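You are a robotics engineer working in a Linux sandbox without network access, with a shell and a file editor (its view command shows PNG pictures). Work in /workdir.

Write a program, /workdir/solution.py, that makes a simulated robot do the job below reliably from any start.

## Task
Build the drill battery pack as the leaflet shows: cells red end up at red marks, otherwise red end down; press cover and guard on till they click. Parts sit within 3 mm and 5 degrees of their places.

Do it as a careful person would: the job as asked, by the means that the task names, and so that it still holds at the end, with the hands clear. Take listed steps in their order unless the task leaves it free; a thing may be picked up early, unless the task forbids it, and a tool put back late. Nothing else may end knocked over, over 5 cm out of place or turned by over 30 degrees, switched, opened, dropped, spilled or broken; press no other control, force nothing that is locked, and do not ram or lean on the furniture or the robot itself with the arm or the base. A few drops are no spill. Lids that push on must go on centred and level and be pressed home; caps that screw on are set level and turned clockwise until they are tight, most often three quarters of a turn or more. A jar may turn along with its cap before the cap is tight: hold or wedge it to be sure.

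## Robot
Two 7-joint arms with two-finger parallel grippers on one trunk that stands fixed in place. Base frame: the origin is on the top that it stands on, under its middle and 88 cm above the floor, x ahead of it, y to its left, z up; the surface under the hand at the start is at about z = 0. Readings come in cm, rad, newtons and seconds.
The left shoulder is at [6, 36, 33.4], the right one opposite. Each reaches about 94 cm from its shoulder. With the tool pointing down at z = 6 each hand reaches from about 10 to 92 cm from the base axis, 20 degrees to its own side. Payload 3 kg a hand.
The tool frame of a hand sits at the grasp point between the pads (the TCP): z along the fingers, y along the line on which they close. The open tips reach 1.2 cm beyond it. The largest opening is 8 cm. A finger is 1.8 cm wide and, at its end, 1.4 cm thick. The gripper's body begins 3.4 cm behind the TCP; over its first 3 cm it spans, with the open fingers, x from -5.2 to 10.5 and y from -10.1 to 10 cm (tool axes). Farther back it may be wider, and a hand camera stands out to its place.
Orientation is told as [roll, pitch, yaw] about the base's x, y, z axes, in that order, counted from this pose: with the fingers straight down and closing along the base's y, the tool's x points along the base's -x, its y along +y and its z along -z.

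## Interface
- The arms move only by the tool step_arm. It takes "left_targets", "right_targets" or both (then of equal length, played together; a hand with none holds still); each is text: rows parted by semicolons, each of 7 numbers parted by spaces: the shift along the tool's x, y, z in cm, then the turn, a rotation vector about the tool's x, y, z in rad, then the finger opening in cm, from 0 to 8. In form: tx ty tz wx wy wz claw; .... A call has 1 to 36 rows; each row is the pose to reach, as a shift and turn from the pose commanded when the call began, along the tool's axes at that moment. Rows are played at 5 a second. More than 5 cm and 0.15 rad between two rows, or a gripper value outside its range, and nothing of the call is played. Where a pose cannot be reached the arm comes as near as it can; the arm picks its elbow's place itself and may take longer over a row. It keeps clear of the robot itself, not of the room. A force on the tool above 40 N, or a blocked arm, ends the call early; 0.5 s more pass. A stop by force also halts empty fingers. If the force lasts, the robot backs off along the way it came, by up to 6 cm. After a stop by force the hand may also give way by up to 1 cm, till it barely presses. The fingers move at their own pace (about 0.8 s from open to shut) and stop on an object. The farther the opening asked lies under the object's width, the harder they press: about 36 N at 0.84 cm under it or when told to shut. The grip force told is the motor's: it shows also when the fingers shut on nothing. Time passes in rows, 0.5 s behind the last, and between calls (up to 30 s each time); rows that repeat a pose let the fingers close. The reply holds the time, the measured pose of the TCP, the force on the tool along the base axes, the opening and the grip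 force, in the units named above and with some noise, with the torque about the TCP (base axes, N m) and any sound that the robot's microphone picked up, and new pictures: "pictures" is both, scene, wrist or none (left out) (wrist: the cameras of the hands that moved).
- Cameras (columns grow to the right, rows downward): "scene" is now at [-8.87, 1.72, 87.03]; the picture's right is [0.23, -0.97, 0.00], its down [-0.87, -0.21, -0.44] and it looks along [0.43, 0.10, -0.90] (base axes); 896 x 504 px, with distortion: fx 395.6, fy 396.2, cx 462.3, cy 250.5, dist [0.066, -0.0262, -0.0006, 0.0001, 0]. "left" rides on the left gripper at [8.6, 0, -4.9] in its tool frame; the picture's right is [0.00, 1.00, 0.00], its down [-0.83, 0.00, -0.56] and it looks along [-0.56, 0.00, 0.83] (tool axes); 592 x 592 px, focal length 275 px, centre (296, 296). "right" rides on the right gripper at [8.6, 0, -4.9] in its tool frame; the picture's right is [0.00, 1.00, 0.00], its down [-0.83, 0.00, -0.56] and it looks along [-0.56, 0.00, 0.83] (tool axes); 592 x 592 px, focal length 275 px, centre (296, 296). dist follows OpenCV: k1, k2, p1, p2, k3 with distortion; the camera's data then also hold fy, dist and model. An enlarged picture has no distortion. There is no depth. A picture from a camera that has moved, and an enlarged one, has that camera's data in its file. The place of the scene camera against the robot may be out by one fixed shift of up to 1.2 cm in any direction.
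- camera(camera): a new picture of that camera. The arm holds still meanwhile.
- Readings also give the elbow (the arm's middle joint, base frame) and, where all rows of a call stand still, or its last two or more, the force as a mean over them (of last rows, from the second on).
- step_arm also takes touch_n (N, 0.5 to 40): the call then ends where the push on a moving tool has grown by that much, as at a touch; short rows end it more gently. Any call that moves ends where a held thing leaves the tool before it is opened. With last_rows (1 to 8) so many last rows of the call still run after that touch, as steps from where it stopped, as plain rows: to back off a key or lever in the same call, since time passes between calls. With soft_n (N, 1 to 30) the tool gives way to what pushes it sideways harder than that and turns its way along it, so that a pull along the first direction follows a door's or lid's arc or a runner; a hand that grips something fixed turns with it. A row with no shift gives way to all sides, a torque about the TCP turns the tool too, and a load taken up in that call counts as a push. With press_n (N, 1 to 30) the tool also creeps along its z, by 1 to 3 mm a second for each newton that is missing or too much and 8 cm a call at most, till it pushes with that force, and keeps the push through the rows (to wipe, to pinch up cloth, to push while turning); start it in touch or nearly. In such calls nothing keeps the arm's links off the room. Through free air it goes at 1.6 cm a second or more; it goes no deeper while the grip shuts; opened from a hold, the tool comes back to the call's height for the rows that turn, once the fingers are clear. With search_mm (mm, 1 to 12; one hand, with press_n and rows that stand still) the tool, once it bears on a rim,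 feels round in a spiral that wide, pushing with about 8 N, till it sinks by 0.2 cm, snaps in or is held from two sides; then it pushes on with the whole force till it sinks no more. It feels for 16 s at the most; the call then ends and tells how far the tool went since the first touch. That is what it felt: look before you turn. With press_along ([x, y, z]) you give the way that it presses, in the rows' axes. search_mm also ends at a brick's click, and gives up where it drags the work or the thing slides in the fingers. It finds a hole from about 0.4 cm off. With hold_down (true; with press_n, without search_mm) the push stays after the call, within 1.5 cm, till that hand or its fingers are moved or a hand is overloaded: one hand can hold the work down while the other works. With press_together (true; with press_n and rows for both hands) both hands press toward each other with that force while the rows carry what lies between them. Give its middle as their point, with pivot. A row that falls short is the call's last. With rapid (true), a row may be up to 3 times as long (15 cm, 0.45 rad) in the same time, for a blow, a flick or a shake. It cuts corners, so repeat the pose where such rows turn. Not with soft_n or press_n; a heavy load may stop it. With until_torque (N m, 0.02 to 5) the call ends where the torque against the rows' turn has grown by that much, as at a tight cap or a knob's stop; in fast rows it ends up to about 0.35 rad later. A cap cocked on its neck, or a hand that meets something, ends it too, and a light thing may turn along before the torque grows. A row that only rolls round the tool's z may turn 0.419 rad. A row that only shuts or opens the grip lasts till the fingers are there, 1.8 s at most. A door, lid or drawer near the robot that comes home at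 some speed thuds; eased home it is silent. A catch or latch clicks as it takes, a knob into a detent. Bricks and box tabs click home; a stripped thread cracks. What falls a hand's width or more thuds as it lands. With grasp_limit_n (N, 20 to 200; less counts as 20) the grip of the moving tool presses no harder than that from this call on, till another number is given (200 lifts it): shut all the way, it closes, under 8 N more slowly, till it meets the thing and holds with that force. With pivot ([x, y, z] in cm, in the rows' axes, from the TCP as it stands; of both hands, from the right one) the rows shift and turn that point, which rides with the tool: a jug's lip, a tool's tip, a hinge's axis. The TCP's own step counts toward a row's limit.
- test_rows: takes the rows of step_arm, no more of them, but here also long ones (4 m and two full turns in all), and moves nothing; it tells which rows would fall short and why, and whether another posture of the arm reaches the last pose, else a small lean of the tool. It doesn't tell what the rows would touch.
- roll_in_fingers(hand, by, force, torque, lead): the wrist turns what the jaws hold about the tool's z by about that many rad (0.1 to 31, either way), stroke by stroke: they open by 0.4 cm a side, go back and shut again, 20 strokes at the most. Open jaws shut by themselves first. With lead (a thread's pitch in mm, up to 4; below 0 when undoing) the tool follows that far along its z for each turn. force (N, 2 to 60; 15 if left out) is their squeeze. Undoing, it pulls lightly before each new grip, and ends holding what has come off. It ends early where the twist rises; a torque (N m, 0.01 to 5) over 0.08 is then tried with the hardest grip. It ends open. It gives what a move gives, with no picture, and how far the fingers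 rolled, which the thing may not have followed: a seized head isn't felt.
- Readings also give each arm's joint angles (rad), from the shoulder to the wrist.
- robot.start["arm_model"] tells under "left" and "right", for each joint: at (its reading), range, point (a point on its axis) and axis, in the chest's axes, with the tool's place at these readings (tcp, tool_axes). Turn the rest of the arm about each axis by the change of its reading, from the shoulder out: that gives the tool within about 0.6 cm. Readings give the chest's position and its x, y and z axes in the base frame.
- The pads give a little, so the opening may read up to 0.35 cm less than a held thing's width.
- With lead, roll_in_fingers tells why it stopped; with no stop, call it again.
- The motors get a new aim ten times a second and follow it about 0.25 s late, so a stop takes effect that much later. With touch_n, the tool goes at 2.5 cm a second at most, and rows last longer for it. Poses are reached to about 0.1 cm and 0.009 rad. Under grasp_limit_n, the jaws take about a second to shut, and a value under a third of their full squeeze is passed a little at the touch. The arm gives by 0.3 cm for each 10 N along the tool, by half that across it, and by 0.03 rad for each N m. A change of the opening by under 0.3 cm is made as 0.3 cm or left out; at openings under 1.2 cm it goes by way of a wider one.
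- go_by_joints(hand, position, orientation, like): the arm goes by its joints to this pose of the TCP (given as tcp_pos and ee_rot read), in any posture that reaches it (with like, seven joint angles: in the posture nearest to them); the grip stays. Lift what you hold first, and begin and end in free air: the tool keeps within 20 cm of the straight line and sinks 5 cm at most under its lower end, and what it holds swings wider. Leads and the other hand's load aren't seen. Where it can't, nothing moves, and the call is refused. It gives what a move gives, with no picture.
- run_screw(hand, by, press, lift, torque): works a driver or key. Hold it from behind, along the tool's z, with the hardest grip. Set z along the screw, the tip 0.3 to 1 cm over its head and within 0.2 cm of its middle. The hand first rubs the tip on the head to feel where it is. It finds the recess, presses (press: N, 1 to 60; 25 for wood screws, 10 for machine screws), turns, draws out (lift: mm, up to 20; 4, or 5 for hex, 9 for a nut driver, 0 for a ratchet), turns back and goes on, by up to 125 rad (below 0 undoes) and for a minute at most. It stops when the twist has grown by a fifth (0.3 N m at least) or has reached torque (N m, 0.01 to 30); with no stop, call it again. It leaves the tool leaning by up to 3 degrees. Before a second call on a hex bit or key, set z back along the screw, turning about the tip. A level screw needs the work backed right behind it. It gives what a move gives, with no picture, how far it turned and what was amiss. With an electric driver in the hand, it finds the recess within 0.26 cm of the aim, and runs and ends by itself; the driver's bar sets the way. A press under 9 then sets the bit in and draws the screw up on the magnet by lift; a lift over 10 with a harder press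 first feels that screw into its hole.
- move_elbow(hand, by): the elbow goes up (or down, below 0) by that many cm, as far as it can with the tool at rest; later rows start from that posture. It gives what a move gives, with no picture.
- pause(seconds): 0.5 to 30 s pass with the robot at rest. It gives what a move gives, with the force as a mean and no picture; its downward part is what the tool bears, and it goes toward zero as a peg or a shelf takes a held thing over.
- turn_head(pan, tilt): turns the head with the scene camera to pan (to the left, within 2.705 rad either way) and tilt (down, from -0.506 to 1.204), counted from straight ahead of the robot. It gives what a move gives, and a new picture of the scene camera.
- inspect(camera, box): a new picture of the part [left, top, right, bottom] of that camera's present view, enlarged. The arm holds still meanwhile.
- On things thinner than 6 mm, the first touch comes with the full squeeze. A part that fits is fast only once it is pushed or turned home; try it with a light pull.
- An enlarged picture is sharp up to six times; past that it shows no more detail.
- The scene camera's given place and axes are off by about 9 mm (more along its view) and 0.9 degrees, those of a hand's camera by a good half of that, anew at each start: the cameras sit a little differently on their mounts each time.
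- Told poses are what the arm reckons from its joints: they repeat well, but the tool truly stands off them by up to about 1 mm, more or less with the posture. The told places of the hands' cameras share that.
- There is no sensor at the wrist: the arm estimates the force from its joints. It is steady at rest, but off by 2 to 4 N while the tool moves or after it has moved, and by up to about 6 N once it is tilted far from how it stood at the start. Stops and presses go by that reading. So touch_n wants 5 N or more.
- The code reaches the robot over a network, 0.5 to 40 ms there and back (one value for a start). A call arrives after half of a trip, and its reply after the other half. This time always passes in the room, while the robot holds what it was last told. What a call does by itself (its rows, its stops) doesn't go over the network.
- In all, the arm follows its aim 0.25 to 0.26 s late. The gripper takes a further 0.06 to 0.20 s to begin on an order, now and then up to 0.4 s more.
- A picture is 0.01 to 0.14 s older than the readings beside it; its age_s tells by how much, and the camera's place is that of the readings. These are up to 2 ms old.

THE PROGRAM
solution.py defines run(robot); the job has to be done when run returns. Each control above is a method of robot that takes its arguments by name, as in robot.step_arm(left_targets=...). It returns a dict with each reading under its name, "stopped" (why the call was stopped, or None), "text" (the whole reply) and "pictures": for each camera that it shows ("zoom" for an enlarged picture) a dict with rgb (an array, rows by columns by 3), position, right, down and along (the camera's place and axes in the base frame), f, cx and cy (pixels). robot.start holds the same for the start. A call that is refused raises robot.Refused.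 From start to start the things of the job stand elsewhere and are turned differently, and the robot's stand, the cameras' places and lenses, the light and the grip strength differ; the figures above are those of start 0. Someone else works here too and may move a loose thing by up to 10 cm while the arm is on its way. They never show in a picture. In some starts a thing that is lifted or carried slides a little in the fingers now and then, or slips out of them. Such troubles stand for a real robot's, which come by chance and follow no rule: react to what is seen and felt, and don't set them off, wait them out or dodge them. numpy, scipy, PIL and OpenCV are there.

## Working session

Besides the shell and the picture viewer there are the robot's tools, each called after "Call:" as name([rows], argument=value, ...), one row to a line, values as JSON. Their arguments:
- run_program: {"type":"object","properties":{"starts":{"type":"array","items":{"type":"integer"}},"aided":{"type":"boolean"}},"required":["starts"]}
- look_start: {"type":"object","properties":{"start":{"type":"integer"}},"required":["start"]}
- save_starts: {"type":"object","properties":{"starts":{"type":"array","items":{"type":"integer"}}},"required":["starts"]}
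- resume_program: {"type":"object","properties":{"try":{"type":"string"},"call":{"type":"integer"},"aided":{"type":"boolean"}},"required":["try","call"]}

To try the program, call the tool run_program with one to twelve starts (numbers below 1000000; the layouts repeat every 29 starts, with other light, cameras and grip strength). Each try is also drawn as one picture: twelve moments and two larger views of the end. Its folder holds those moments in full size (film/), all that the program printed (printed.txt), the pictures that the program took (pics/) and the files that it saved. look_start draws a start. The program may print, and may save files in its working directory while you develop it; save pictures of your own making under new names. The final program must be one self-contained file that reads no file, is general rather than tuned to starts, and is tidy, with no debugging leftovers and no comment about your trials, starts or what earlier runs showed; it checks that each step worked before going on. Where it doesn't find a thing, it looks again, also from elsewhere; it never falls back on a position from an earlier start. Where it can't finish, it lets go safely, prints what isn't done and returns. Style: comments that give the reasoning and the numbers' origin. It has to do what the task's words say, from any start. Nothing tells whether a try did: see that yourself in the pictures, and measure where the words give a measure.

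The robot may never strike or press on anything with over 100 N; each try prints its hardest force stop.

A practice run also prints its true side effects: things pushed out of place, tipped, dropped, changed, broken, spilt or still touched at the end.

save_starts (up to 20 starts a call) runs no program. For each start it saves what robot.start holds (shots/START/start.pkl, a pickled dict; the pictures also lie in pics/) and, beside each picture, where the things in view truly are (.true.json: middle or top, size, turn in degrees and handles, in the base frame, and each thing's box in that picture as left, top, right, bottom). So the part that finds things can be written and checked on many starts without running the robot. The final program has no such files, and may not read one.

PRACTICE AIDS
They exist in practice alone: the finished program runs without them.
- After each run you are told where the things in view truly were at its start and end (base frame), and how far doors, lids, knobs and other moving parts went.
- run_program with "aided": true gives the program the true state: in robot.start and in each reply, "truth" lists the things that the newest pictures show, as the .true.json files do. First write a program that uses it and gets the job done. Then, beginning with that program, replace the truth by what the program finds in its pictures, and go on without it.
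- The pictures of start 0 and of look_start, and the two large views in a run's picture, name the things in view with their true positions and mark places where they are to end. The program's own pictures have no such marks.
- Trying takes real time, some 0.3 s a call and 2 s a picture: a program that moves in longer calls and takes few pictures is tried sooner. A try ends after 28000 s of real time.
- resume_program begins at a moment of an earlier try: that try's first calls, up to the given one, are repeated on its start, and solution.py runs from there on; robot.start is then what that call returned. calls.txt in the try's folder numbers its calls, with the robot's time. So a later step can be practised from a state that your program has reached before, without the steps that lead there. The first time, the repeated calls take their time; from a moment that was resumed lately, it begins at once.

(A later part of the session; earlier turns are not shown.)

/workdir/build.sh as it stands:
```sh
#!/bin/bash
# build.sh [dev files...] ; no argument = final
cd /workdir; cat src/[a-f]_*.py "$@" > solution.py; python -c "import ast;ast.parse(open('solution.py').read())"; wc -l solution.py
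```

```bash
cd /workdir && cat src/f_job.py
```

```text
# ---------------------------------------------------------------- the job

# Heights of the parts' frames in the finished pack, over the case's top face.
SEATS = {'cell': 0.15, 'plate': 2.3, 'cover': -1.1, 'guard': 6.1}
# How far over its seat a part is measured in the hand: clear of the pack even if it has slid and tipped.
HOVERS = {'cell': 6, 'plate': 5, 'cover': 11, 'guard': 3}
# A part that stops higher than this over its seat has caught on a rim.
CAUGHT = {'cell': 0.5, 'plate': 0.35, 'cover': 0.9, 'guard': 0.9}
TOUCH = 8                           # N; the force reading wanders by up to 4 N while the tool moves
CLEAR = 16                          # at this height the hand is over all parts, and still under the shoulders

# Where the hands look from: x and y from the case's middle, z, yaw, pitch. Close-ups of the case
# from three sides calibrate the camera; wide views from both long sides of the board show the parts,
# and slanting ones from its two ends show how high the things behind it are.
FIRST_LOOKS = {'left': [(38, 19, 28, 0, 0.4), (38, 5, 34, 0, 0.4), (38, 32, 38, 0, 0.4)],
               'right': [(36, 2, 30, 0, 0.3), (36, -15, 34, 0, 0.3), (36, 20, 34, 0, 0.3)]}
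CLOSE_UPS = {'left': [(9, -5, 17, 0, 0.5), (6, -6, 20, -PI / 2, 0), (7, -3, 20, -PI, 0)],
             'right': [(6, -7, 14, 0, 0.6), (3.6, 0.4, 16, PI / 2, 0), (-0.8, 0, 16, PI, 0)]}
WIDE_VIEWS = {'left': [(13, 24, 34, -PI, 0.1), (10, 34, 38, -0.7 * PI, 0.2), (8, 28, 36, 0, 0.4), (1, 27, 46, 0, 0.45)],
              'right': [(13, 13, 30, PI, 0.1), (11.5, -5, 30, PI, 0), (10, -26, 30, 0.8 * PI, 0), (0, -22, 38, 0, 0.45),
                        (-2, 8, 38, 0, 0.45)]}
TOP_VIEW = (6, 0, 20, 0, 0.6)       # at this pitch the camera looks straight down


class Lost(Trouble):
    """A part is not where it was thought to be."""


class Job:
    def __init__(self, robot):
        self.robot = robot
        self.arms = self.right, self.left = Arm(robot, 'right'), Arm(robot, 'left')
        self.scene, self.red_up = None, {}              # red_up tells each pocket's mark, by (column, row)
        self.avoid = []                                 # the stands at which something went wrong
        self.unclicked = []                             # parts that are in place but have not clicked

    def other(self, arm):
        return self.left if arm is self.right else self.right

    # -- getting about

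    def glide(self, arm, *goals, **options):
        arrived = arm.glide(*goals, **options)
        self.check_load(arm)
        return arrived

    def check_load(self, arm):
        if arm.load and arm.opening < arm.hold.width - 0.7:
            part, arm.load = arm.load, None
            raise Lost(f'the {part.kind} slipped out of the {arm.side} hand')

    def outfit(self, arm):
        """Points on a hand and on its load, which may have slid, in the tool frame."""
        if not arm.load:
            return np.r_[HAND_POINTS, finger_points(arm.grip)]
        load = apply(arm.hold.frame, skin(arm.load.kind, 0.8))
        return np.r_[HAND_POINTS, finger_points(arm.hold.width), load + (0, 0, 1.5)]

    def way_up(self, arm, height):
        """The poses by which a hand gets to a height: up over the parts, away from the bases, and on."""
        low, porch = max(arm.aim[2, 3], CLEAR), arm.porch(arm.aim)
        return at_height(arm.aim, low), at_height(porch, low), at_height(porch, max(low, height))

    def swing_over(self, arm, goal, joints=None):
        """Lifts the hand and swings it above the goal at the lowest clear height; returns whether there is one."""
        other, points = self.other(arm), self.outfit(arm)
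        chart = Chart(self.scene, [arm.load, other.load]) if self.scene else None
        beside = cKDTree(apply(other.tool, self.outfit(other)))

        def clear(first, last, needed):
            path = np.linspace(first, last, 3 + int(14 * abs(last - first).max()))
            tools = arm.forward(path)[0]
            swept = apply_all(tools, points)
            under_way = np.linalg.norm(tools[:, None, :2, 3] - tools[[0, -1], :2, 3], axis=2).min(1) > 12
            return (not (swept[under_way, :, 0] > FAR_SIDE).any()
                    and (not chart or min(chart.room(swept).min(), chart.room(arm.link_points(path)).min() + 3) >= needed)
                    and beside.query(swept.reshape(-1, 3), distance_upper_bound=2)[0].min() > 2)

        refused, low, porch = set(), max(goal[2, 3], CLEAR), arm.porch(goal)
        for needed, height in product((4, 2), (CLEAR, 22, 30, 40)):
            way, end = self.way_up(arm, height), at_height(porch, max(low, height))
            rising = length(way[-1] - arm.aim) > 0.3
            first, last = arm.posture(way[-1], arm.joints) if rising else arm.joints, arm.posture(end, joints)
            if first is None or last is None or height in refused or not clear(first, last, needed):
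                continue
            if rising and not arm.can_glide(*way):
                continue
            arm.parked = False
            if rising and not self.glide(arm, *way, pace=4):
                raise Trouble(f'the {arm.side} hand was stopped on its way up')
            if not clear(arm.joints, last, needed):     # the arm has chosen another posture than was foreseen
                continue
            arrived = arm.swing(end, last)
            self.check_load(arm)
            if arrived and length(porch - goal) > 0.3:
                arrived = self.glide(arm, at_height(porch, low), at_height(goal, low))
            if arrived:
                return True
            if arrived is not None:
                raise (Lost if arm.reply['stopped'] else Trouble)(f'the {arm.side} hand did not get where it was sent')
            refused.add(height)
        return False

    def slant_up(self, arm):
        """Rises aslant, in the clearest direction, where the robot's own body bars the way straight up."""
        if not self.scene or arm.can_glide(*self.way_up(arm, 30)):
            return
        chart, points = Chart(self.scene, [arm.load]), self.outfit(arm)
        ends = [shift(*6 * way[:2, 0], rise) @ arm.aim for rise in (8, 3) for way in spun(np.eye(4), 8)]
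        rooms = [chart.room(apply_all(np.linspace(arm.aim, end, 9)[1:], points), 0).min() for end in ends]
        for room, end in sorted(zip(rooms, ends), key=lambda pair: -pair[0]):
            if room and arm.can_glide(end, at_height(end, max(30, end[2, 3]))):
                self.glide(arm, end, pace=1, touch_n=TOUCH)
                return

    def travel(self, arm, goal, joints=None):
        """Brings the hand above the goal.

        Where one swing would go too wide, it does its turning close to the robot, and it comes and goes to
        places near the machines from the front.
        """
        hub = 34, 0.45 * arm.pivots[0, 1], 38
        before, after = ([(pose((36, tool[1, 3], 30), tool[:3, :3]), posture)] * int(tool[0, 3] > 40)
                         for tool, posture in ((arm.aim, arm.joints), (goal, joints)))
        stops = before + [(pose(hub, arm.aim[:3, :3]), arm.joints), (pose(hub, goal[:3, :3]), joints)] + after + [(pose(hub, DOWN), None)]
        while not self.swing_over(arm, goal, joints):
            if not stops:                               # a straight line always stays narrow, so the next try starts better
                self.slant_up(arm)
                self.glide(arm, *self.way_up(arm, 30), pose(hub, arm.aim[:3, :3]))
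                arm.untwist()
                raise Trouble(f'the {arm.side} hand has no clear way')
            self.swing_over(arm, *stops.pop(0))

    def park(self, arm):
        """Takes an arm high up and out to its own side."""
        if not arm.parked:
            self.travel(arm, tool_pose((28, 1.55 * arm.pivots[0, 1], 48)))
            arm.parked = True

    def bring(self, stand, rise=0):
        """Brings a hand above its stand, by this much at least, with the other one out of the way."""
        self.park(self.other(stand.arm))
        self.travel(stand.arm, shift(z=rise) @ stand.tool, stand.joints)

    # -- looking

    def visit(self, arm, spot, origin, lift=0):
        """Goes to a looking place; returns whether it could."""
        x, y, z, yaw, pitch = spot
        self.park(self.other(arm))
        try:
            self.travel(arm, tool_pose((origin[0] + x, origin[1] + y, z + lift), yaw, pitch))
        except Trouble:
            return False
        return True

    def calibrate(self, arm, lift):
        """Finds the case, and from it the camera's mount and white balance. Returns the wide views taken.

        The close-ups give the mount's place. Its roll shows best in the wide views, which lie far apart.
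        """
        for spot in FIRST_LOOKS[arm.side]:
            if arm.case is None and self.visit(arm, spot, (0, 0), lift):
                first = arm.look()
                arm.case = find_case(first, (spot[0] - 6, spot[1]), 30)
        if arm.case is None:
            raise Trouble('the case is nowhere to be seen')
        sightings, misses = [], []

        def sight(view):
            rough = find_case(view, arm.case[:2, 3], 10)
            if rough is not None:
                seen, share = fit_part([view], 'case', rough, [1, 1, 1, 0.1, 0.1, 0.1], (0.5, 0.25, 0.12, 0.08))
                if share > 0.7:
                    sightings.append((view, inverse(view.frame) @ seen))
                    arm.case, miss = calibrate(arm.camera, sightings)
                    misses.append(miss)
            return view

        sight(first)
        close = [sight(arm.look(apply(arm.case, block((-9, 9), (-5, 5), (0, 0), 20))))
                 for spot in CLOSE_UPS[arm.side] if self.visit(arm, spot, arm.case[:2, 3], lift)]
        wide = [first] + [sight(view) for view in self.look_around(arm, lift)]
        if len(close) < 2 or len(sightings) < 4 or misses[-1] > 0.12:
            raise Trouble(f'the {arm.side} camera could not be calibrated')
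        colours = mark_colours(close, arm.case)
        self.red_up = {pocket: green < 0.6 * red for pocket, (red, green, _) in colours.items()}
        white = np.median([colour for pocket, colour in colours.items() if not self.red_up[pocket]], axis=0)
        arm.camera.balance = np.float32(white.mean() / white)
        return wide

    def look_around(self, arm, lift):
        return [arm.look() for spot in WIDE_VIEWS[arm.side] if self.visit(arm, spot, arm.case[:2, 3], lift)]

    def survey(self, lift):
        """The first look at everything. The start pictures count too."""
        for arm in self.arms:
            arm.case, arm.camera = None, Camera()
        views = [arm.view(self.robot.start['pictures'][arm.side]) for arm in self.arms
                 if length(arm.tool[:3, 3] - self.robot.start[arm.side + '_tcp_pos']) < 0.01]
        for arm in self.arms:                           # straight back, away from the machines
            if arm.aim[0, 3] > 40:
                arm.glide(shift(x=38 - arm.aim[0, 3]) @ arm.aim, pace=4)
        for arm in (self.left, self.right):
            views += self.calibrate(arm, lift)
        self.scene = Scene(self.right.case)
        self.find_parts(views, [])

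    def find_parts(self, views, known):
        """Finds the loose parts anew, other than the known ones; returns whether none is missing."""
        scene = self.scene
        scene.parts = list(known)
        for kind, count in COUNTS.items():
            scene.find(views, kind, count - sum(part.kind == kind for part in [*scene.packed.values(), *known]))
        scene.carve(views)
        return len(scene.parts) + len(scene.packed) == sum(COUNTS.values())

    def check_cells(self):
        """Sees from above which pockets are filled rightly, and returns the cells that are upside down."""
        arm, wrong = self.right, []
        if not self.visit(arm, TOP_VIEW, arm.case[:2, 3]):
            raise Trouble('the case cannot be looked into')
        views = [arm.look(apply(arm.case, block((-9, 9), (-5, 5), (0, 3), 20)))]
        for pocket, red_up in self.red_up.items():
            seat = self.seats(pocket)[0]
            upright = shift(*seat[:3, 3])
            # Each end shows its colour in a ring between its contact and its rim. Blur takes up to half of the thin green one.
            green, red = (shown(views, apply(upright, ring((radius + CELL_R) / 2, CELL_HALF)), colour) > 0.3
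                          for radius, colour in zip(CONTACT_R, ('green', 'red')))
            contact = apply(upright, ring(0.25, CELL_HALF))
            if (red or green) and shown(views, contact, 'grey') - shown(views, contact, 'dark') < 0.5:
                continue                                # a dropped cell lies across the pocket and hides it
            self.scene.packed.pop(pocket, None)
            if red if red_up else green:
                self.scene.packed[pocket] = Part('cell', seat)
            elif red or green:
                wrong.append(Part('cell', seat @ turn(x=PI)))
        return wrong

    def look_again(self, failures):
        """A new survey, from a little higher each time. The second arm joins in if a part is missing or trouble lasts."""
        wrong = [] if 'plate' in self.scene.packed else self.check_cells()
        views = []
        for arm in self.arms:
            views += self.look_around(arm, 2 * (failures - 1))
            if self.find_parts(views, wrong) and failures < 2:
                break

    def look_down_on(self, part):
        """Looks at a part from high above it, which shows best how much room there is round it."""
        x, y = part.frame[:2, 3]
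        eyes = spun(shift(min(x, FAR_SIDE - 8), y, 44) @ turn(x=PI), 8)
        stand = bare_stand(self.arms, eyes @ inverse(pose(CAMERA_PLACE, CAMERA_AXES)), 8, Chart(self.scene))
        if stand.arm:
            self.bring(stand)
            self.scene.carve([stand.arm.look()])

    def find_held(self, viewer, holder):
        """Measures where the holder's part sits in its fingers, for it may have slid and tipped.

        Returns whether the part could be made out.
        """
        kind, tool, held = holder.load.kind, holder.tool, holder.hold.frame
        points = apply(tool @ held, skin(kind, 0.8))
        view = viewer.look(np.r_[points + 1, points - (1, 1, 2)])
        reaches, axes = (0.6, 0.3, 0.15, 0.08), tool[:3, :3]
        if kind == 'guard':
            # It is too small to show how far it has tipped, so it only passes if it has not moved.
            # From so near, glare and shade may spoil its colour, so it may pass by its edges alone.
            best = max((fit_part([view], kind, tool @ held, [0.15, 0.05, 0.15, 0.005, 0.01, 0.005], reaches[1:], axes, coloured=coloured)
                        for coloured in (True, False)), key=lambda each: each[1])
            found = best[1] > (0.8 if viewer is holder else 0.5)        # from the other hand, a finger hides one side
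        else:
            # Pads that hold it well leave it free only to move along their faces. Mostly it has not moved at all.
< truncated lines 277-386 >
...er.tool @ giver.hold.frame @ inverse(planned) @ take.tool
        try:
            if not taker.glide(tool @ shift(z=-3), tool, pace=0.6, hold=1, touch_n=TOUCH):
                raise Trouble('the taking hand touched something')
            self.grasp(taker, part, take.hold)
        except Trouble:
            taker.glide(tool @ shift(z=-7))
            raise
        self.let_go(giver, giver.aim @ shift(z=-7), WIDE)
        self.park(giver)

    def stand_for(self, arm, goals):
        """The best stand for setting the load down at one of the goals."""
        # The last 0.3 cm are left to touch, so fingertips that come a little low are no obstacle.
        stand = best_stand(arm, arm.hold, shift(z=0.3) @ np.array(goals), arm.hold.width + NARROW / 2,
                           Chart(self.scene, [arm.load]), avoid=self.avoid)
        if not stand.arm:
            raise Trouble(f'the {arm.side} hand has no room to set the {arm.load.kind} down')
        return stand._replace(tool=shift(z=-0.3) @ stand.tool)

    def hover(self, arm, above):
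        if not self.glide(arm, at_height(above, max(arm.aim[2, 3], above[2, 3])), above):
            raise Trouble(f'the {arm.side} hand did not get the {arm.load.kind} above its place')

    def bring_above(self, arm, goals):
        """Carries the load over the best of the goals and returns the tool's pose for setting it exactly there."""
        kind, trim = arm.load.kind, arm.case @ inverse(self.scene.case)     # each arm has its own small errors of place
        stand = self.stand_for(arm, goals)
        self.bring(stand, HOVERS[kind])
        for _ in range(3):                              # a part that hangs loosely tips again when it is righted
            self.hover(arm, shift(z=HOVERS[kind]) @ trim @ stand.tool)
            if not self.find_held(arm, arm):
                raise Trouble(f'the {kind} cannot be made out in the {arm.side} hand')
            seat = stand.tool @ stand.hold.frame
            tool = seat @ inverse(arm.hold.frame)
            change = length(between(stand.tool, tool) * (1, 1, 1, 8, 8, 8))
            if change > 0.3:                            # more than the chart's margins cover
                stand = self.stand_for(arm, [seat])
            if change < 0.6:
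                return trim @ tool
        raise Trouble(f'the {kind} does not stay put in the {arm.side} hand')

    def lower(self, arm, tool):
        """Lowers the load to a pose of the tool, or until it touches; returns how far above it stopped."""
        self.glide(arm, at_height(tool, arm.aim[2, 3] - 0.5), shift(z=-0.15) @ tool, pace=0.45, touch_n=TOUCH)
        return arm.tool[2, 3] - tool[2, 3]

    def set_aside(self, arm, goals):
        """Sets the load down on bare wood, by touch."""
        part = arm.load
        try:
            stand = self.stand_for(arm, goals)
        except Trouble:                                 # it has slid into an awkward hold, and the wood will right it
            arm.hold = arm.first_hold
            stand = self.stand_for(arm, goals)
        self.avoid.append((arm.side, stand.tool))
        self.bring(stand, 5)
        self.hover(arm, shift(z=5) @ stand.tool)
        if self.lower(arm, stand.tool) > 2.5:           # more than any slide accounts for
            raise Lost(f'the {part.kind} met something before it was down')
        self.avoid.pop()
        self.let_go(arm, shift(z=5) @ arm.aim, WIDE)
        part.frame = stand.tool @ arm.hold.frame
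        if part.kind == 'guard' and part.frame[2, 2] > 0:
            spot = part.frame[:2, 3]
            part.frame = shift(*spot, BOARD_TOP * self.scene.inside(BOARD, spot)) @ turn(z=heading(part.frame))

    def seats(self, step):
        """The poses of a part that finish a step."""
        case = self.scene.case
        if step in self.red_up:
            column, row = step
            return spun(case @ shift(column * PITCH, row * ROW, SEATS['cell']) @ turn(x=0 if self.red_up[step] else PI), 4)
        if step == 'guard':
            return spun(case @ shift(TOWER_X, 0, SEATS[step]), 2)
        return [case @ shift(z=SEATS[step])]

    def fit_in(self, arm, step):
        """Lowers the load into its seat by touch, feeling for the way in where it catches."""
        part, clicks = arm.load, arm.clicks
        for _ in range(3):
            tool = self.bring_above(arm, self.seats(step))
            if self.lower(arm, tool) > CAUGHT[part.kind]:
                arm.push(10, 3, search_mm=3)
                self.check_load(arm)
            if arm.tool[2, 3] - tool[2, 3] < CAUGHT[part.kind]:
                break
        else:
            raise Trouble(f'the {part.kind} does not go in')
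        fast = step in ('cover', 'guard') and self.press_home(arm, clicks)
        self.let_go(arm, at_height(arm.aim, max(CLEAR, arm.aim[2, 3] + 6)), NARROW)
        if part.kind != 'cell' and not fast:            # the cells are looked at together
            self.confirm(arm, part)
        self.scene.parts.remove(part)
        self.scene.packed[step] = Part(part.kind, self.seats(step)[0])
        if step in ('cover', 'guard') and not fast:
            self.unclicked.append(step)
            self.press_on_top(step)

    def press_home(self, arm, clicks):
        """Presses harder and harder until there is one more click than so many; returns whether there is."""
        for force in (20, 30, 30):
            if arm.clicks == clicks:
                arm.push(force, 8)
        if arm.clicks == clicks:                        # 30 N is the most to be asked for; each further mm adds 3 N
            arm.glide(shift(z=-0.25) @ arm.aim, pace=0.05, hold=3)
        arm.push(3, 8)                                  # else the hand would spring down when it lets go
        return arm.clicks > clicks

    def press_on_top(self, kind):
        """Presses a part home with shut fingertips, which cannot slide along it as a grip can."""
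        x, top = (-1, COVER_TOP) if kind == 'cover' else (0, GUARD_TOP)     # beside the cover's chimney
        spot = self.scene.packed[kind].frame @ tool_pose((x, 0, top + TIP + 3))
        stand = bare_stand(self.arms, spun(spot, 4), 0, Chart(self.scene))
        if not stand.arm:
            raise Trouble(f'no hand can press on the {kind}')
        arm, clicks = stand.arm, stand.arm.clicks
        self.bring(stand)
        arm.set_grip(0)
        fast = arm.glide(stand.tool) and self.lower(arm, shift(z=-3) @ stand.tool) < 1.5 and self.press_home(arm, clicks)
        arm.glide(shift(z=3) @ stand.tool)
        if not fast:
            raise Trouble(f'the {kind} does not click')
        self.unclicked.remove(kind)

    def confirm(self, arm, part):
        """Looks whether a part that has been let go sits at its place, rather than on a pin or a rim."""
        seat, view = arm.case @ inverse(self.scene.case) @ self.seats(part.kind)[0], arm.look()
        frame, share = seat, 0.0
        for rise, lean in ((0, 0), (1, 0), (0.5, 0.07), (0.5, -0.07), (2, 0)):
            if share < 0.7:
                fit = fit_part([view], part.kind, seat @ shift(z=rise) @ turn(y=lean), [0.3, 0.3, 0.3, 0.05, 0.05, 0.05],
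                               (0.6, 0.3, 0.15, 0.1))
                frame, share = max((frame, share), fit, key=lambda each: each[1])
        if share < 0.5 and shown([view], apply(seat, probes(part.kind, -0.3)), SHAPES[part.kind][0][5]) < 0.3:
            raise Lost(f'the {part.kind} is not on the pack')
        if share > 0.6 and length(between(seat, frame) * (1, 1, 1, 5, 5, 5)) > CAUGHT[part.kind] + 0.15:
            part.frame = frame
            raise Trouble(f'the {part.kind} sits askew')

    # -- the steps

    def fetch(self, route):
        """Takes a route's part into the hand that is to set it down, and returns that arm."""
        _, part, pick, place = route
        self.avoid.append((pick.arm.side, pick.tool))
        self.grasp(pick.arm, part, self.reach(part, pick))
        self.draw_out(pick.arm)
        if place.arm is not pick.arm:
            self.hand_over(pick.arm)
        self.avoid.pop()
        return place.arm

    def plan(self, scene, parts, step, limit=WORST_COST):
        """The best route for a step, or None; and the free spots, if it first leads to one of those.

        Only the guard is easier to take for such a detour, as any grip will do for it then.
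        """
        direct = best_route(self.arms, scene, parts, self.seats(step), self.avoid, limit)
        limit = (direct.cost if direct else limit) - DETOUR_COST
        if limit > 0 and (step == 'guard' or not direct):
            spots = free_spots(self.arms, scene, parts[0])
            aside = best_route(self.arms, scene, parts, spots, self.avoid, limit, exact=False)
            if aside:
                return aside._replace(cost=aside.cost + DETOUR_COST), spots
        return direct, None

    def plan_shove(self, parts, step):
        """The shove that opens the best route for a step, or None."""
        best, limit = None, WORST_COST
        for part in parts:
            frame = part.frame
            for stand, move in shoves(self.arms, self.scene, part, self.avoid):
                part.frame = shift(*move) @ frame
                route, _ = self.plan(self.scene, [part], step, limit - stand.cost)
                part.frame = frame
                if route:
                    best, limit = (part, stand, move), stand.cost + route.cost
        return best

    def move_out(self, part, spots, limit=WORST_COST):
        """Takes a part to one of the spots, if that costs less than the limit."""
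        route = best_route(self.arms, self.scene, [part], spots, self.avoid, limit, exact=False)
        if route:
            self.set_aside(self.fetch(route), spots)

    def free_tucked(self):
        """Moves out what lies under something, for the hand needs the room over the empty case to draw it back."""
        chart = Chart(self.scene, self.scene.parts)
        for part in self.scene.parts:
            points = apply(part.frame, skin(part.kind, 0.8))
            if headroom(points, points[:, 2].max() + 2, chart) < 3 and not self.scene.inside(JIG, part.frame[:3, 3]):
                self.move_out(part, free_spots(self.arms, self.scene, part, anyhow=True))

    def free_guard(self):
        """Moves the guard to an open spot beforehand, if the covered pack would stand in the hand's way."""
        for guard in [part for part in self.scene.parts if part.kind == 'guard']:
            later = copy(self.scene)
            later.packed = {**later.packed, 'cover': Part('cover', self.seats('cover')[0])}
            spots = free_spots(self.arms, later, guard)
            later.parts = [guard]
            route, _ = self.plan(later, [guard], 'guard')
            self.move_out(guard, spots, (route.cost if route else WORST_COST) - DETOUR_COST - 1)    # it has to gain something

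    def do(self, step):
        """Puts one part into the pack. One that lies awkwardly is first shoved aside or set down better."""
        kind = 'cell' if step in self.red_up else step
        for _ in range(5):
            parts = [part for part in self.scene.parts if part.kind == kind]
            if not parts:
                raise Lost(f'there is no {kind} to be seen')
            parts = [part for part in parts if self.scene.inside(JIG, part.frame[:3, 3], -1)] or parts  # those are in the way
            route, spots = self.plan(self.scene, parts, step)
            for part in parts:
                if not route:
                    self.look_down_on(part)
                    route, spots = self.plan(self.scene, [part], step)
            shove = not route and self.plan_shove(parts, step)      # the last resort, for the part may turn instead of moving
            if shove:
                self.shove(*shove)
            elif not route:
                raise Lost(f'no hand can take the {kind}')
            elif spots:
                self.set_aside(self.fetch(route), spots)
            else:
                return self.fit_in(self.fetch(route), step)
        raise Trouble(f'the {kind} cannot be brought to the pack')

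    def steps_left(self):
        """The leaflet's steps that are not done: back row, front row, plate, cover, guard."""
        back = int(np.sign(self.scene.case[0, 1]))      # the row that is farther from the robot
        steps = [(column, row) for row in (back, -back) for column in range(-2, 3)] + ['plate', 'cover', 'guard']
        return [step for step in steps if step not in self.scene.packed]

    def build(self):
        """Works through the steps. After a trouble, what is held is put down and what is lost is looked for."""
        failures, lost = 0, False
        for _ in range(60):                             # the 13 steps, with plenty of repeats
            try:
                if not self.scene:
                    self.survey(2 * failures)
                for arm in self.arms:
                    if arm.load:
                        self.set_aside(arm, free_spots(self.arms, self.scene, arm.load, anyhow=True))
                if lost:
                    self.look_again(failures)
                    lost = False
                if not self.scene.packed and failures < 4:
                    self.free_tucked()
                if self.steps_left()[0] == 'plate':
                    if self.check_cells() or self.steps_left()[0] != 'plate':
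                        raise Lost('a cell is not in its pocket as marked')
                    if failures < 4:
                        self.free_guard()
                self.do(self.steps_left()[0])
                failures = 0
            except (Trouble, self.robot.Refused) as trouble:
                failures, lost = failures + 1, bool(self.scene) and (lost or isinstance(trouble, Lost))
                print(f'Trouble: {trouble}.')
            if failures == 8 or self.scene and not self.steps_left():
                break

    def withdraw(self, arm):
        """Leaves the hand empty and clear. A part that is still held goes down on whatever is under it."""
        try:
            if arm.load:
                start = arm.aim
                self.lower(arm, at_height(start, TIP))
                self.let_go(arm, start, WIDE)
            self.park(arm)
        except (Trouble, self.robot.Refused) as trouble:
            print(f'Trouble: {trouble}.')

    def report(self):
        if not self.scene:
            return 'Not done: the whole pack.'
        left = self.steps_left()
        cells = sum(step in self.red_up for step in left)
        missing = ([f'{cells} of the cells'] * (cells > 0) + [f'the {step}' for step in left[cells:]]
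                   + [f"the {kind}'s click" for kind in self.unclicked])
        return f"Not done: {', '.join(missing)}." if missing else 'The pack is built.'


def run(robot):
    job = Job(robot)
    job.build()
    for arm in job.arms:
        job.withdraw(arm)
    print(job.report())
```

```bash
cd /workdir && sed -n 275,390p src/f_job.py
```

```text
        else:
            # Pads that hold it well leave it free only to move along their faces. Mostly it has not moved at all.
            fits = [fit_part([view], kind, tool @ held, [0.5, 0.08, 0.5, 0.01, 0.2, 0.01], reaches[first:], axes) for first in (2, 0)]
            best = fits[int(fits[1][1] > fits[0][1] + 0.02)]
            for sag, across, pivot, along in product((0, 0.15, -0.15), (0, 0.7, -0.7), (0, 0.25, -0.25), (0, 0.7, 1.4)):
                if best[1] < 0.75:
                    guess = tool @ turn(x=sag, y=pivot) @ shift(across, 0, along) @ held
                    fit = fit_part([view], kind, guess, [0.5, 0.3, 0.5, 0.1, 0.2, 0.03], reaches, axes)
                    best = max(best, fit, key=lambda each: each[1])
            found = best[1] > 0.5
        frame = best[0]
        if kind == 'cell':                              # blur makes so slim a thing look thicker, and so up to 2.5 % nearer
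            ray = (frame - view.frame)[:3, 3]
            nearer = (tool @ held - frame)[:3, 3] @ ray / (ray @ ray)
            frame = shift(*ray * np.clip(nearer, 0, 0.025)) @ frame
        if found:
            holder.hold = holder.hold._replace(frame=inverse(tool) @ frame)
        return found

    # -- taking and leaving

    def reach(self, part, stand):
        """Looks at a part from just above, in case it has been moved, and brings the fingers down beside it.

        Returns the hold that they will have.
        """
        arm, hold = stand.arm, stand.hold
        self.bring(stand, 6)
        arm.grip = hold.opening
        if not arm.glide(shift(z=6) @ stand.tool, hold=1):
            raise Trouble(f'the {arm.side} hand did not get above the {part.kind}')
        view = arm.look()
        frame, share = self.scene.refit(view, part)
        if share < 0.5 or length(frame[:3, 3] - part.frame[:3, 3]) > 1.5:
            raise Lost(f'the {part.kind} is not where it was')
        exact = frame @ inverse(part.frame) @ stand.tool
        back = (stand.tool - exact)[:3, 3]              # where room is tight, the pads may be up to 0.4 off instead
        part.frame = frame
        self.scene.carve([view])
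        chart = Chart(self.scene)
        for slack in np.linspace(0, back * min(1, 0.4 / max(length(back), 0.01)), 4):
            stand = best_stand(arm, hold, [shift(*slack) @ exact @ hold.frame], arm.grip, chart)
            if stand.arm:
                break
        if not stand.arm or not arm.can_glide(shift(z=5) @ stand.tool, stand.tool):
            raise Trouble(f'there is no room to take the {part.kind} this way')
        if not arm.glide(shift(z=5) @ stand.tool, stand.tool, pace=1, hold=1, touch_n=TOUCH):
            raise Lost(f'the {arm.side} hand touched something on its way to the {part.kind}')
        x, _, z = between(stand.tool, exact)[:3]        # along y the fingers bring it to the middle
        return hold._replace(frame=shift(x, 0, z) @ hold.frame)

    def shove(self, part, stand, move):
        """Pushes a part aside, slowly so that it does not roll on."""
        arm = stand.arm
        self.avoid.append((arm.side, stand.tool))
        self.reach(part, stand)
        start, way = arm.aim, unit(move)
        arm.glide(shift(*move + way * RUN_UP) @ start, pace=0.25, hold=1, touch_n=TOUCH)
        part.frame = shift(*way * max((arm.tool - start)[:3, 3] @ way - RUN_UP, 0)) @ part.frame
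        if not arm.glide(shift(*-way) @ arm.aim, shift(*-way) @ shift(z=6) @ arm.aim, pace=1):
            raise Lost(f'the {arm.side} hand did not get clear of the {part.kind}')
        self.avoid.pop()

    def grasp(self, arm, part, hold):
        arm.set_grip(0)
        over = 0.2                                      # the pads give, so the opening reads low rather than high
        if part.kind == 'guard' and hold.gap >= LOOSE:  # it may stay askew, up to its diagonal, and slip square later
            hold, over = hold._replace(width=2 * min(GUARD_HALF)), 1.6
        elif part.kind == 'guard' and abs(arm.opening - hold.width) > 0.22:
            # Its sides differ by only 0.4, so the fingers tell better than a picture which they have.
            hold = hold._replace(frame=hold.frame @ turn(z=PI / 2), width=2 * sum(GUARD_HALF) - hold.width)
        if not -0.4 < arm.opening - hold.width < over:
            arm.set_grip(hold.opening)
            raise Lost(f'the {arm.side} hand did not get hold of the {part.kind}')
        arm.load, arm.hold, arm.first_hold = part, hold, hold

    def draw_out(self, arm):
        """Takes the load out sideways where it cannot go straight up."""
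        raised = shift(z=BOARD_TOP + 0.3) @ arm.aim
        move = sidestep(raised, arm.hold, arm.load.kind, Chart(self.scene, [arm.load]))
        if move.any() and not self.glide(arm, raised, shift(*move) @ raised, pace=0.5, touch_n=TOUCH):
            raise Trouble(f'the {arm.load.kind} touched something on its way out')

    def let_go(self, arm, retreat, gap):
        part, arm.load = arm.load, None
        part.frame = arm.tool @ arm.hold.frame
        arm.set_grip(max(arm.hold.width, arm.opening) + gap)
        if not arm.glide(retreat, pace=2):
            raise Lost(f'the {arm.side} hand did not get clear of the {part.kind}')

    def hand_over(self, giver):
        """Passes a part to the other hand, which takes it by its free end."""
        taker, part = self.other(giver), giver.load
        for give, take in meetings(giver, taker, Chart(self.scene, [part]))[:8]:
            try:
                self.bring(give)
                self.travel(taker, take.tool @ shift(z=-7), take.joints)
                break
            except Lost:
                raise
            except Trouble:
                continue
        else:
            raise Trouble('the hands cannot meet')
        taker.grip = take.hold.opening
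        if not (self.glide(giver, give.tool) and taker.glide(take.tool @ shift(z=-5), hold=1)):
            raise Trouble('the hands did not meet')
        planned = give.tool @ giver.hold.frame
        if not self.find_held(taker, giver):
            taker.glide(take.tool @ shift(z=-7))
            raise Trouble(f'the {part.kind} cannot be made out in the {giver.side} hand')
        tool = giver.tool @ giver.hold.frame @ inverse(planned) @ take.tool
        try:
            if not taker.glide(tool @ shift(z=-3), tool, pace=0.6, hold=1, touch_n=TOUCH):
                raise Trouble('the taking hand touched something')
            self.grasp(taker, part, take.hold)
```

```bash
cd /workdir && cat src/e_plan.py
```

```text
# ---------------------------------------------------------------- planning

# A way to hold a part: its pose in the tool frame, its width between the pads, how much wider the
# fingers open to take it, and a cost.
Hold = namedtuple('Hold', 'frame width gap cost')
Hold.opening = property(lambda hold: min(hold.width + hold.gap, 8))
# A pose of one arm for taking or leaving a part.
Stand = namedtuple('Stand', 'cost arm hold tool joints')
NOWHERE = Stand(np.inf, None, None, None, None)
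# Which part to move, and the stands at which that begins and ends.
Route = namedtuple('Route', 'cost part pick place')

CELL_GRIP = 2.2                     # room for the fingertips along a cell: half its length, and less than stands out of a pocket
# Gaps. With the narrow one a finger fits between the two rows of cells, the loose one spans the
# guard's diagonal, and the full one opens the hand all the way.
NARROW, WIDE, LOOSE, FULL = 0.6, 1.4, 2.6, 8
PITCHES = (0, 0.25, -0.25, -0.35, 0.45, -0.45, -0.53, 0.65, 0.75)
# Costs for keeping none, one, two, ... of the chart's margins.
FINGER_COSTS = np.array([np.inf, 1.5, 0.6, 0.1, 0, 0])
HAND_COSTS = np.array([np.inf, 8, 3, 1, 0.3, 0])
HANDOVER_COST, DETOUR_COST, WORST_COST = 2.5, 3, 30
# A finger that pushes a part starts this far short of it. A shove moves it by once or twice the width of the box on the hand.
RUN_UP, SHOVES = 0.5, (3.5, 7.0)


def tip_depth(pitch):
    """How far the fingertips' lowest edge lies under the TCP, with 0.25 to spare."""
    return TIP * np.cos(pitch) + 0.9 * abs(np.sin(pitch)) + 0.25


def cell_hold(red_free, lean=0.0, offset=0.0, grip=CELL_GRIP):
    """A cell held by one end; the other end leans this far from the tool's z, away from the camera."""
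    frame = turn(y=-lean) @ shift(offset, 0, CELL_HALF - grip + tip_depth(lean)) @ turn(x=0 if red_free else PI)
    return Hold(frame, 2 * CELL_R, WIDE, 0.0)


def box_of(guard):
    """The guard as a box on whichever face it lies: its middle with z turned up, in its own frame, and its half size."""
    axes = max((turn(x=x * PI / 2, y=y * PI / 2) for x, y in ((0, 0), (2, 0), (1, 0), (-1, 0), (0, 1), (0, -1))),
               key=lambda axes: (guard.frame @ axes)[2, 2])
    return middle('guard') @ axes, abs(axes[:3, :3].T) @ (*GUARD_HALF, GUARD_TOP / 2)


def box_hold(box, half, quarter, pitch=0.0, rise=0.0, back=0.0):
    """A box held from above, 2 deep at most. The grip may be higher, or farther back on the side that the hand leans to."""
    place = back * np.sign(pitch), 0, max(half[2] - 2, tip_depth(pitch) - half[2]) + rise
    return Hold(inverse(box @ turn(z=quarter * PI / 2) @ tool_pose(place, 0, pitch)), 2 * half[1 - quarter % 2], WIDE,
                4 * pitch ** 2 + 4 * rise + 2.5 * back)


def holds(part):
    """The ways to hold a part as it lies. Leaning gains reach and room; a deep grip outlasts a slide."""
    if part.kind == 'cell' and part.upright:
        ways = [cell_hold(part.frame[2, 2] < 0, lean)._replace(cost=4 * lean ** 2 + 2 * (lean < 0))
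                for lean in (0, 0.25, -0.2, 0.45, -0.45, 0.65)]
    elif part.kind == 'cell':
        ways = [cell_hold(red_free, PI / 2 - pitch, tip_depth(pitch) - CELL_R + rise, grip)
                ._replace(cost=2 * pitch ** 2 + 4 * rise + 2 * abs(CELL_GRIP - grip))
                for pitch, rise, grip, red_free in product((0, 0.15, 0.25, 0.32, 0.36, 0.4, 0.44, 0.6, 0.8), (0, 0.3, 0.5),
                                                           (2.6, CELL_GRIP, 1.9, 1.6), (False, True))]
    elif part.kind == 'guard':
        box, half = box_of(part)                        # on its side it is taken high, so that its foot can be set down first
        ways = [box_hold(box, half, quarter, pitch, rise + 1.5 * (half[2] - GUARD_TOP / 2), back)
                for pitch, rise, back, quarter in product(PITCHES, (0, 0.35, 0.6), (0, 0.8, 1.5), range(4)) if pitch or not back]
    else:
        x, half, _, low, high, _ = SHAPES[part.kind][-1]    # the tower or the chimney
        ways = [box_hold(shift(x, 0, (low + high) / 2), (*half, (high - low) / 2), quarter, pitch)
                for pitch, quarter in product(PITCHES, range(4))]
    extra = {NARROW: 3, LOOSE: 3, FULL: 4} if part.kind == 'guard' or part.kind == 'cell' and not part.upright else {NARROW: 3}
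    return ways + [way._replace(gap=gap, cost=way.cost + cost) for gap, cost in extra.items() for way in ways]


def alike(part, hold):
    """The poses as which a part can be taken from above with this hold, and their costs.

    A cell looks the same in many. And fingers that are wide apart may come down askew or off to
    one side, where the hand has more room, since they turn and sweep a light part as they close.
    """
    ways = [(part.frame, 0)]
    if part.kind == 'cell' and part.upright:
        ways = [(frame, 0) for frame in spun(part.frame, 24)]
    elif part.kind == 'cell':
        level = part.frame @ turn(z=np.arctan2(-part.frame[2, 1], -part.frame[2, 0]))   # its x points down
        yaws = (0.2, -0.2, 0.4, -0.4) if hold.gap == LOOSE else (0, 0.08, -0.08, 0.16, -0.16) if hold.gap == FULL else (0,)
        ways = [(level @ turn(x=yaw) @ turn(z=roll), 6 * yaw ** 2) for yaw in yaws for roll in (0, 0.08, -0.08)]
    elif part.kind == 'guard' and hold.gap >= LOOSE:    # far askew, it would jam on two corners and spring out later
        box = box_of(part)[0]
        now = part.frame @ box                          # and if it leans on an edge, a sweep may tip it over
        ways = [(shift(*now[:3, 3]) @ turn(z=heading(now) + yaw) @ inverse(box), 24 * yaw ** 2 + 4 * (hold.gap == FULL and now[2, 2] < 0.99))
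                for yaw in np.linspace(-0.6, 0.6, 13)]
    if hold.gap == FULL:
        aside = ((hold.opening - hold.width) / 2 - RUN_UP) * hold.frame[1, :3]          # along the tool's y
        ways = [(frame @ shift(*share * aside), cost) for frame, cost in ways for share in (0.6, -0.6, 1, -1)]
    return zip(*ways)


def stand_costs(tools, opening, chart):
    """The costs of poses of the tool for coming close to things."""
    return (FINGER_COSTS[chart.room(apply_all(tools, finger_points(opening)), 0)]
            + HAND_COSTS[chart.room(apply_all(tools, HAND_POINTS))])


def headroom(points, height, chart):
    """How many of the chart's margins stay clear straight above these points, from a height on."""
    return chart.room(np.maximum(points, (-np.inf, -np.inf, height)), 0)


def sidestep(tool, hold, kind, chart):
    """The level shift that takes a part, just raised, from under whatever hangs over it or the shut fingers."""
    load, hand = apply(tool @ hold.frame, skin(kind, 0.8)), apply(tool, HAND_POINTS)
    held = np.r_[load, apply(tool, finger_points(hold.width))]
    best, most = np.zeros(3), (headroom(held, load[:, 2].max(), chart), np.inf)
    for distance, way in product((1.2, 2.4, 3.6), spun(np.eye(4), 16)) if most[0] < 3 else ():
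        move = distance * way[:3, 0]
        rooms = chart.room(held + move, 0), chart.room(hand + np.linspace(0, move, 7)[1:, None], 0).min()
        if (min(rooms), max(rooms)) > most:
            best, most = move, (min(rooms), max(rooms))
    return best


def best_stand(arm, hold, frames, opening, chart, limit=WORST_COST, avoid=(), extras=0):
    """The cheapest clear and reachable pose with the held part at one of the frames, which may cost extras.

    Room is quick to look up and postures are slow to find, so the search goes in the order of
    room and ends where no later pose can gain 0.4 on the best one.
    """
    tools = np.reshape(frames, (-1, 4, 4)) @ inverse(hold.frame)
    span = np.linalg.norm(apply_all(tools, arm.flange[None])[:, 0] - arm.pivots[0], axis=1)
    possible = (span < 86) & (tools[:, 2, 2] < 0.9)     # stretched out, the arm spans 86 to its flange
    tools, span = tools[possible], span[possible]
    if not len(tools):
        return NOWHERE
    costs = (stand_costs(tools, opening, chart) + arm.crowding(tools) + np.broadcast_to(extras, possible.shape)[possible]
             + 4 * np.maximum(tools[:, 2, 2], 0)                                # pointing up, the wrist hangs low
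             + 0.1 * (1 - tools[:, :3, 0] @ arm.aim[:3, 0]))                    # a short turn is quicker
    for side, tried in avoid:                           # after a failure, another turn of the hand, and then the other arm
        if side == arm.side:
            costs += 5 * (np.linalg.norm((tools - tried) * (5, 5, 5, 1), axis=(1, 2)) < 2.5)
            costs += 2 * (np.linalg.norm(tools[:, :3, 3] - tried[:3, 3], axis=1) < 4)
    best = NOWHERE
    for k in np.argsort(costs + 0.01 * abs(span - 50)):
        if costs[k] + 0.4 > min(best.cost, limit):
            break
        strain, joints = arm.descent(tools[k], chart, min(best.cost, limit) - costs[k])
        if joints is not None:
            best = Stand(costs[k] + strain, arm, hold, tools[k], joints)
    return best


def bare_stand(arms, tools, opening, chart, avoid=()):
    """The cheapest of these poses for either empty hand."""
    return min((best_stand(arm, Hold(np.eye(4), opening, 0, 0), tools, opening, chart, avoid=avoid) for arm in arms),
               key=lambda stand: stand.cost)


def free_end(kind, hold):
    """1 if a held part's z points away from the hand, else -1."""
    return np.sign(hold.frame[:3, 2] @ (hold.frame @ middle(kind))[:3, 3])


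def other_end(kind, hold):
    """How the second hand holds a part that it has taken by the free end.

    On the guard it has the other two sides. On a cell 0.4 is left between the hands' fingertips.
    """
    if kind == 'guard':
        return box_hold(middle(kind), (*GUARD_HALF, GUARD_TOP / 2), int(abs(hold.frame[1, 1]) > 0.7))
    way = free_end(kind, hold)
    tips = way * apply(inverse(hold.frame), [(-0.9, 0, TIP), (0.9, 0, TIP)])[:, 2]
    return cell_hold(way < 0, grip=min(CELL_GRIP, CELL_HALF - tips.max() - 0.15))


def best_route(arms, scene, parts, goals, avoid, limit=WORST_COST, exact=True):
    """The cheapest route of one of the parts to one of the goals, or None.

    If the two stands are of different arms, the part changes hands in between, which turns it over.
    """
    chart, best, places = Chart(scene), None, {}

    def place_for(arm, hold):
        key = arm.side, hold.frame.round(3).tobytes()
        if key not in places:
            places[key] = best_stand(arm, hold, goals, hold.width + NARROW / 2, chart)
        return places[key]

    def serves(part, hold):
        # The guard is too small to show its lean in the fingers, so for the pack it is taken level, square and centred.
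        return not exact or part.kind != 'guard' or (part.frame[2, 2] > 0.997 and hold.gap < LOOSE
                                                     and length(inverse(hold.frame)[:2, 3]) < 0.1)

    def changes_hands(part):
        return (False, True) if part.kind == 'cell' else (part.kind == 'guard' and part.frame[2, 2] < -0.7,)

    parts = sorted(parts, key=lambda part: length(part.frame[:2, 3] - scene.case[:2, 3]))
    options = [(hold.cost + HANDOVER_COST * (giver is not taker), part, hold, giver, taker)
               for part in parts for hold in holds(part) for giver, taker in product(arms, arms)
               if serves(part, hold) and (giver is not taker) in changes_hands(part)]
    for cost, part, hold, giver, taker in sorted(options, key=lambda option: option[0]):
        if cost + 0.4 > limit:
            break
        place = place_for(taker, hold if giver is taker else other_end(part.kind, hold))
        cost += place.cost
        if cost + 0.4 < limit:
            frames, extras = alike(part, hold)
            pick = best_stand(giver, hold, frames, hold.opening, chart, limit - cost, avoid, np.array(extras))
            if pick.arm:
                limit = cost + pick.cost
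                best = Route(limit, part, pick, place)
    return best


def shoves(arms, scene, part, avoid):
    """The stands from which one finger of the open hand can push a part aside, each with the way it goes.

    The hand is then off to one side, and higher than in a grip, the more so as it rolls onto that
    finger. So it keeps clear of what hangs over the part.
    """
    if part.kind in ('plate', 'cover') or part.kind == 'cell' and part.upright:
        return []
    chart, found = Chart(scene, [part]), []
    for way in spun(shift(*(part.frame @ middle(part.kind))[:3, 3]) @ turn(z=heading(scene.case)), 12):    # the push goes along its y
        body = apply(inverse(way) @ part.frame, skin(part.kind, 0.8))
        # The fingertip's lowest corner pushes, best low down and at the part's middle. A finger's
        # face lies 4 from the hand's middle, and its back 5.4.
        options = list(product((0, 0.8, -0.8), (-0.5, -0.15, 0.2), ((4, 0), (4, 0.3), (-5.4, 0)), (0, PI), PITCHES))
        tools = np.array([way @ shift(x, body[:, 1].min() - RUN_UP, z) @ turn(x=roll) @ tool_pose((0, face, 0), yaw, pitch)
                          @ shift(0.9 * np.sign(pitch), 0, -TIP) for x, z, (face, roll), yaw, pitch in options])
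        costs, worst = np.array([0.5 * abs(x) + z + 0.5 + 2 * roll for x, z, (_, roll), _, _ in options]), 0
        for distance in np.arange(0, RUN_UP + max(SHOVES) + 0.1, 0.5):
            moved = shift(*distance * way[:3, 1])
            worst = np.maximum(worst, stand_costs(moved @ tools, 8, chart))
            if distance - RUN_UP in SHOVES and chart.room(apply(moved @ way, 0.5 * body), 0):     # the part needs room too
                stand = bare_stand(arms, tools[costs + worst < (costs + worst).min() + 0.5], 8, chart, avoid)
                if stand.arm:
                    found.append((stand._replace(cost=max(stand.cost, (costs + worst).min())), (distance - RUN_UP) * way[:3, 1]))
    return found


def meetings(giver, taker, chart):
    """Pairs of stands, the easiest first, at which the taker has the free end of the giver's load."""
    hold = other_end(giver.load.kind, giver.hold)
    body = cKDTree(apply(inverse(giver.hold.frame), HAND_POINTS))
    rolls = [roll for roll in (0, PI)                   # the hands stay 1.5 cm apart
             if body.query(apply(turn(z=roll) @ inverse(hold.frame), HAND_POINTS))[0].min() > 1.5]
    # The free end points across to the taker's side, midway between the two arms.
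    across = np.sign(taker.pivots[0, 1]) * free_end(giver.load.kind, giver.hold)
    found = []
    for slope, slant, (x, z) in product((0, 0.5, -0.5), (0, 0.5, -0.5), ((38, 30), (34, 32))):
        if sum(give.cost + take.cost < 2.5 for give, take in found) > 3:
            break
        for frame in spun(shift(x, 0, z) @ turn(z=slant) @ turn(x=slope - across * PI / 2), 8):
            give = best_stand(giver, giver.hold, [frame], 4, chart, 5)
            if give.arm:
                take = best_stand(taker, hold, [frame @ turn(z=roll) for roll in rolls], 4, chart, 5)
                if take.arm:
                    found.append((give, take))
    return sorted(found, key=lambda pair: pair[0].cost + pair[1].cost)


def free_spots(arms, scene, part, anyhow=False):
    """Poses for a part on level wood, where a hand can take it again: fit for use, or else anyhow."""
    chart = Chart(scene, [part])
    grid = apply(at_height(scene.case, 0), block((-40, 44), (-6, 22), (0, 0), 1.5))
    axes = turn(z=heading(scene.case))
    half = np.add(SHAPES[part.kind][0][1], 0.5 if part.kind in ('plate', 'cover') else 1.3)
    plan = grid[:, None] + apply(axes, block((-half[0], half[0]), (-half[1], half[1]), (0.3, 0.3), 0.8))
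    on_board = scene.inside(BOARD, plan)
    grid[:, 2] = BOARD_TOP * on_board.any(1)
    plan[..., 2] += grid[:, 2:]
    grid = grid[(chart.room(plan, 0) > 1) & (on_board.all(1) == on_board.any(1))]
    turns = [np.array([shift(*spot) for spot in grid]) @ way @ tool_pose((0, 0, tip_depth(0))) for way in spun(axes, 4)]
    costs = np.minimum([stand_costs(tools, 5, chart) + np.min([arm.crowding(tools) for arm in arms], 0) for tools in turns], 3)
    costs = 3 * costs.min(0) + costs.sum(0) + np.linalg.norm(grid[:, :2] - (36, 5), axis=1) / 15    # midway between the arms
    spots = []
    for spot in grid[np.argsort(costs)]:
        if len(spots) < 4 and all(length(spot - other) > 5 for other in spots):
            spots.append(spot)
    rests = [turn()]
    if part.kind == 'cell':
        rests += [turn(x=PI)] + [turn(y=PI / 2)] * anyhow
    elif part.kind == 'guard' and abs(part.frame[2, 2]) < 0.7:  # from its side it is stood on one edge, and falls flat
        rests = [way @ turn(x=0.6) @ inverse(way) for way in spun(turn(), 4)]
    elif part.kind == 'guard' and anyhow:
        rests += [turn(x=PI)]
    rests = [shift(z=-apply(rest, skin(part.kind, 0.8))[:, 2].min()) @ rest for rest in rests]
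    return [frame @ rest for spot in spots for rest in rests
            for frame in spun(shift(*spot) @ axes, 12 if part.kind in ('cell', 'guard') else 2)]
```

```bash
cd /workdir && cp -r src bak/src_run042 && ./build.sh src/dev_hooks.py && free -m
```

```text
2099 solution.py
               total        used        free      shared  buff/cache   available
Mem:            3984         379        3390          13         453        3605
Swap:              0           0           0
```

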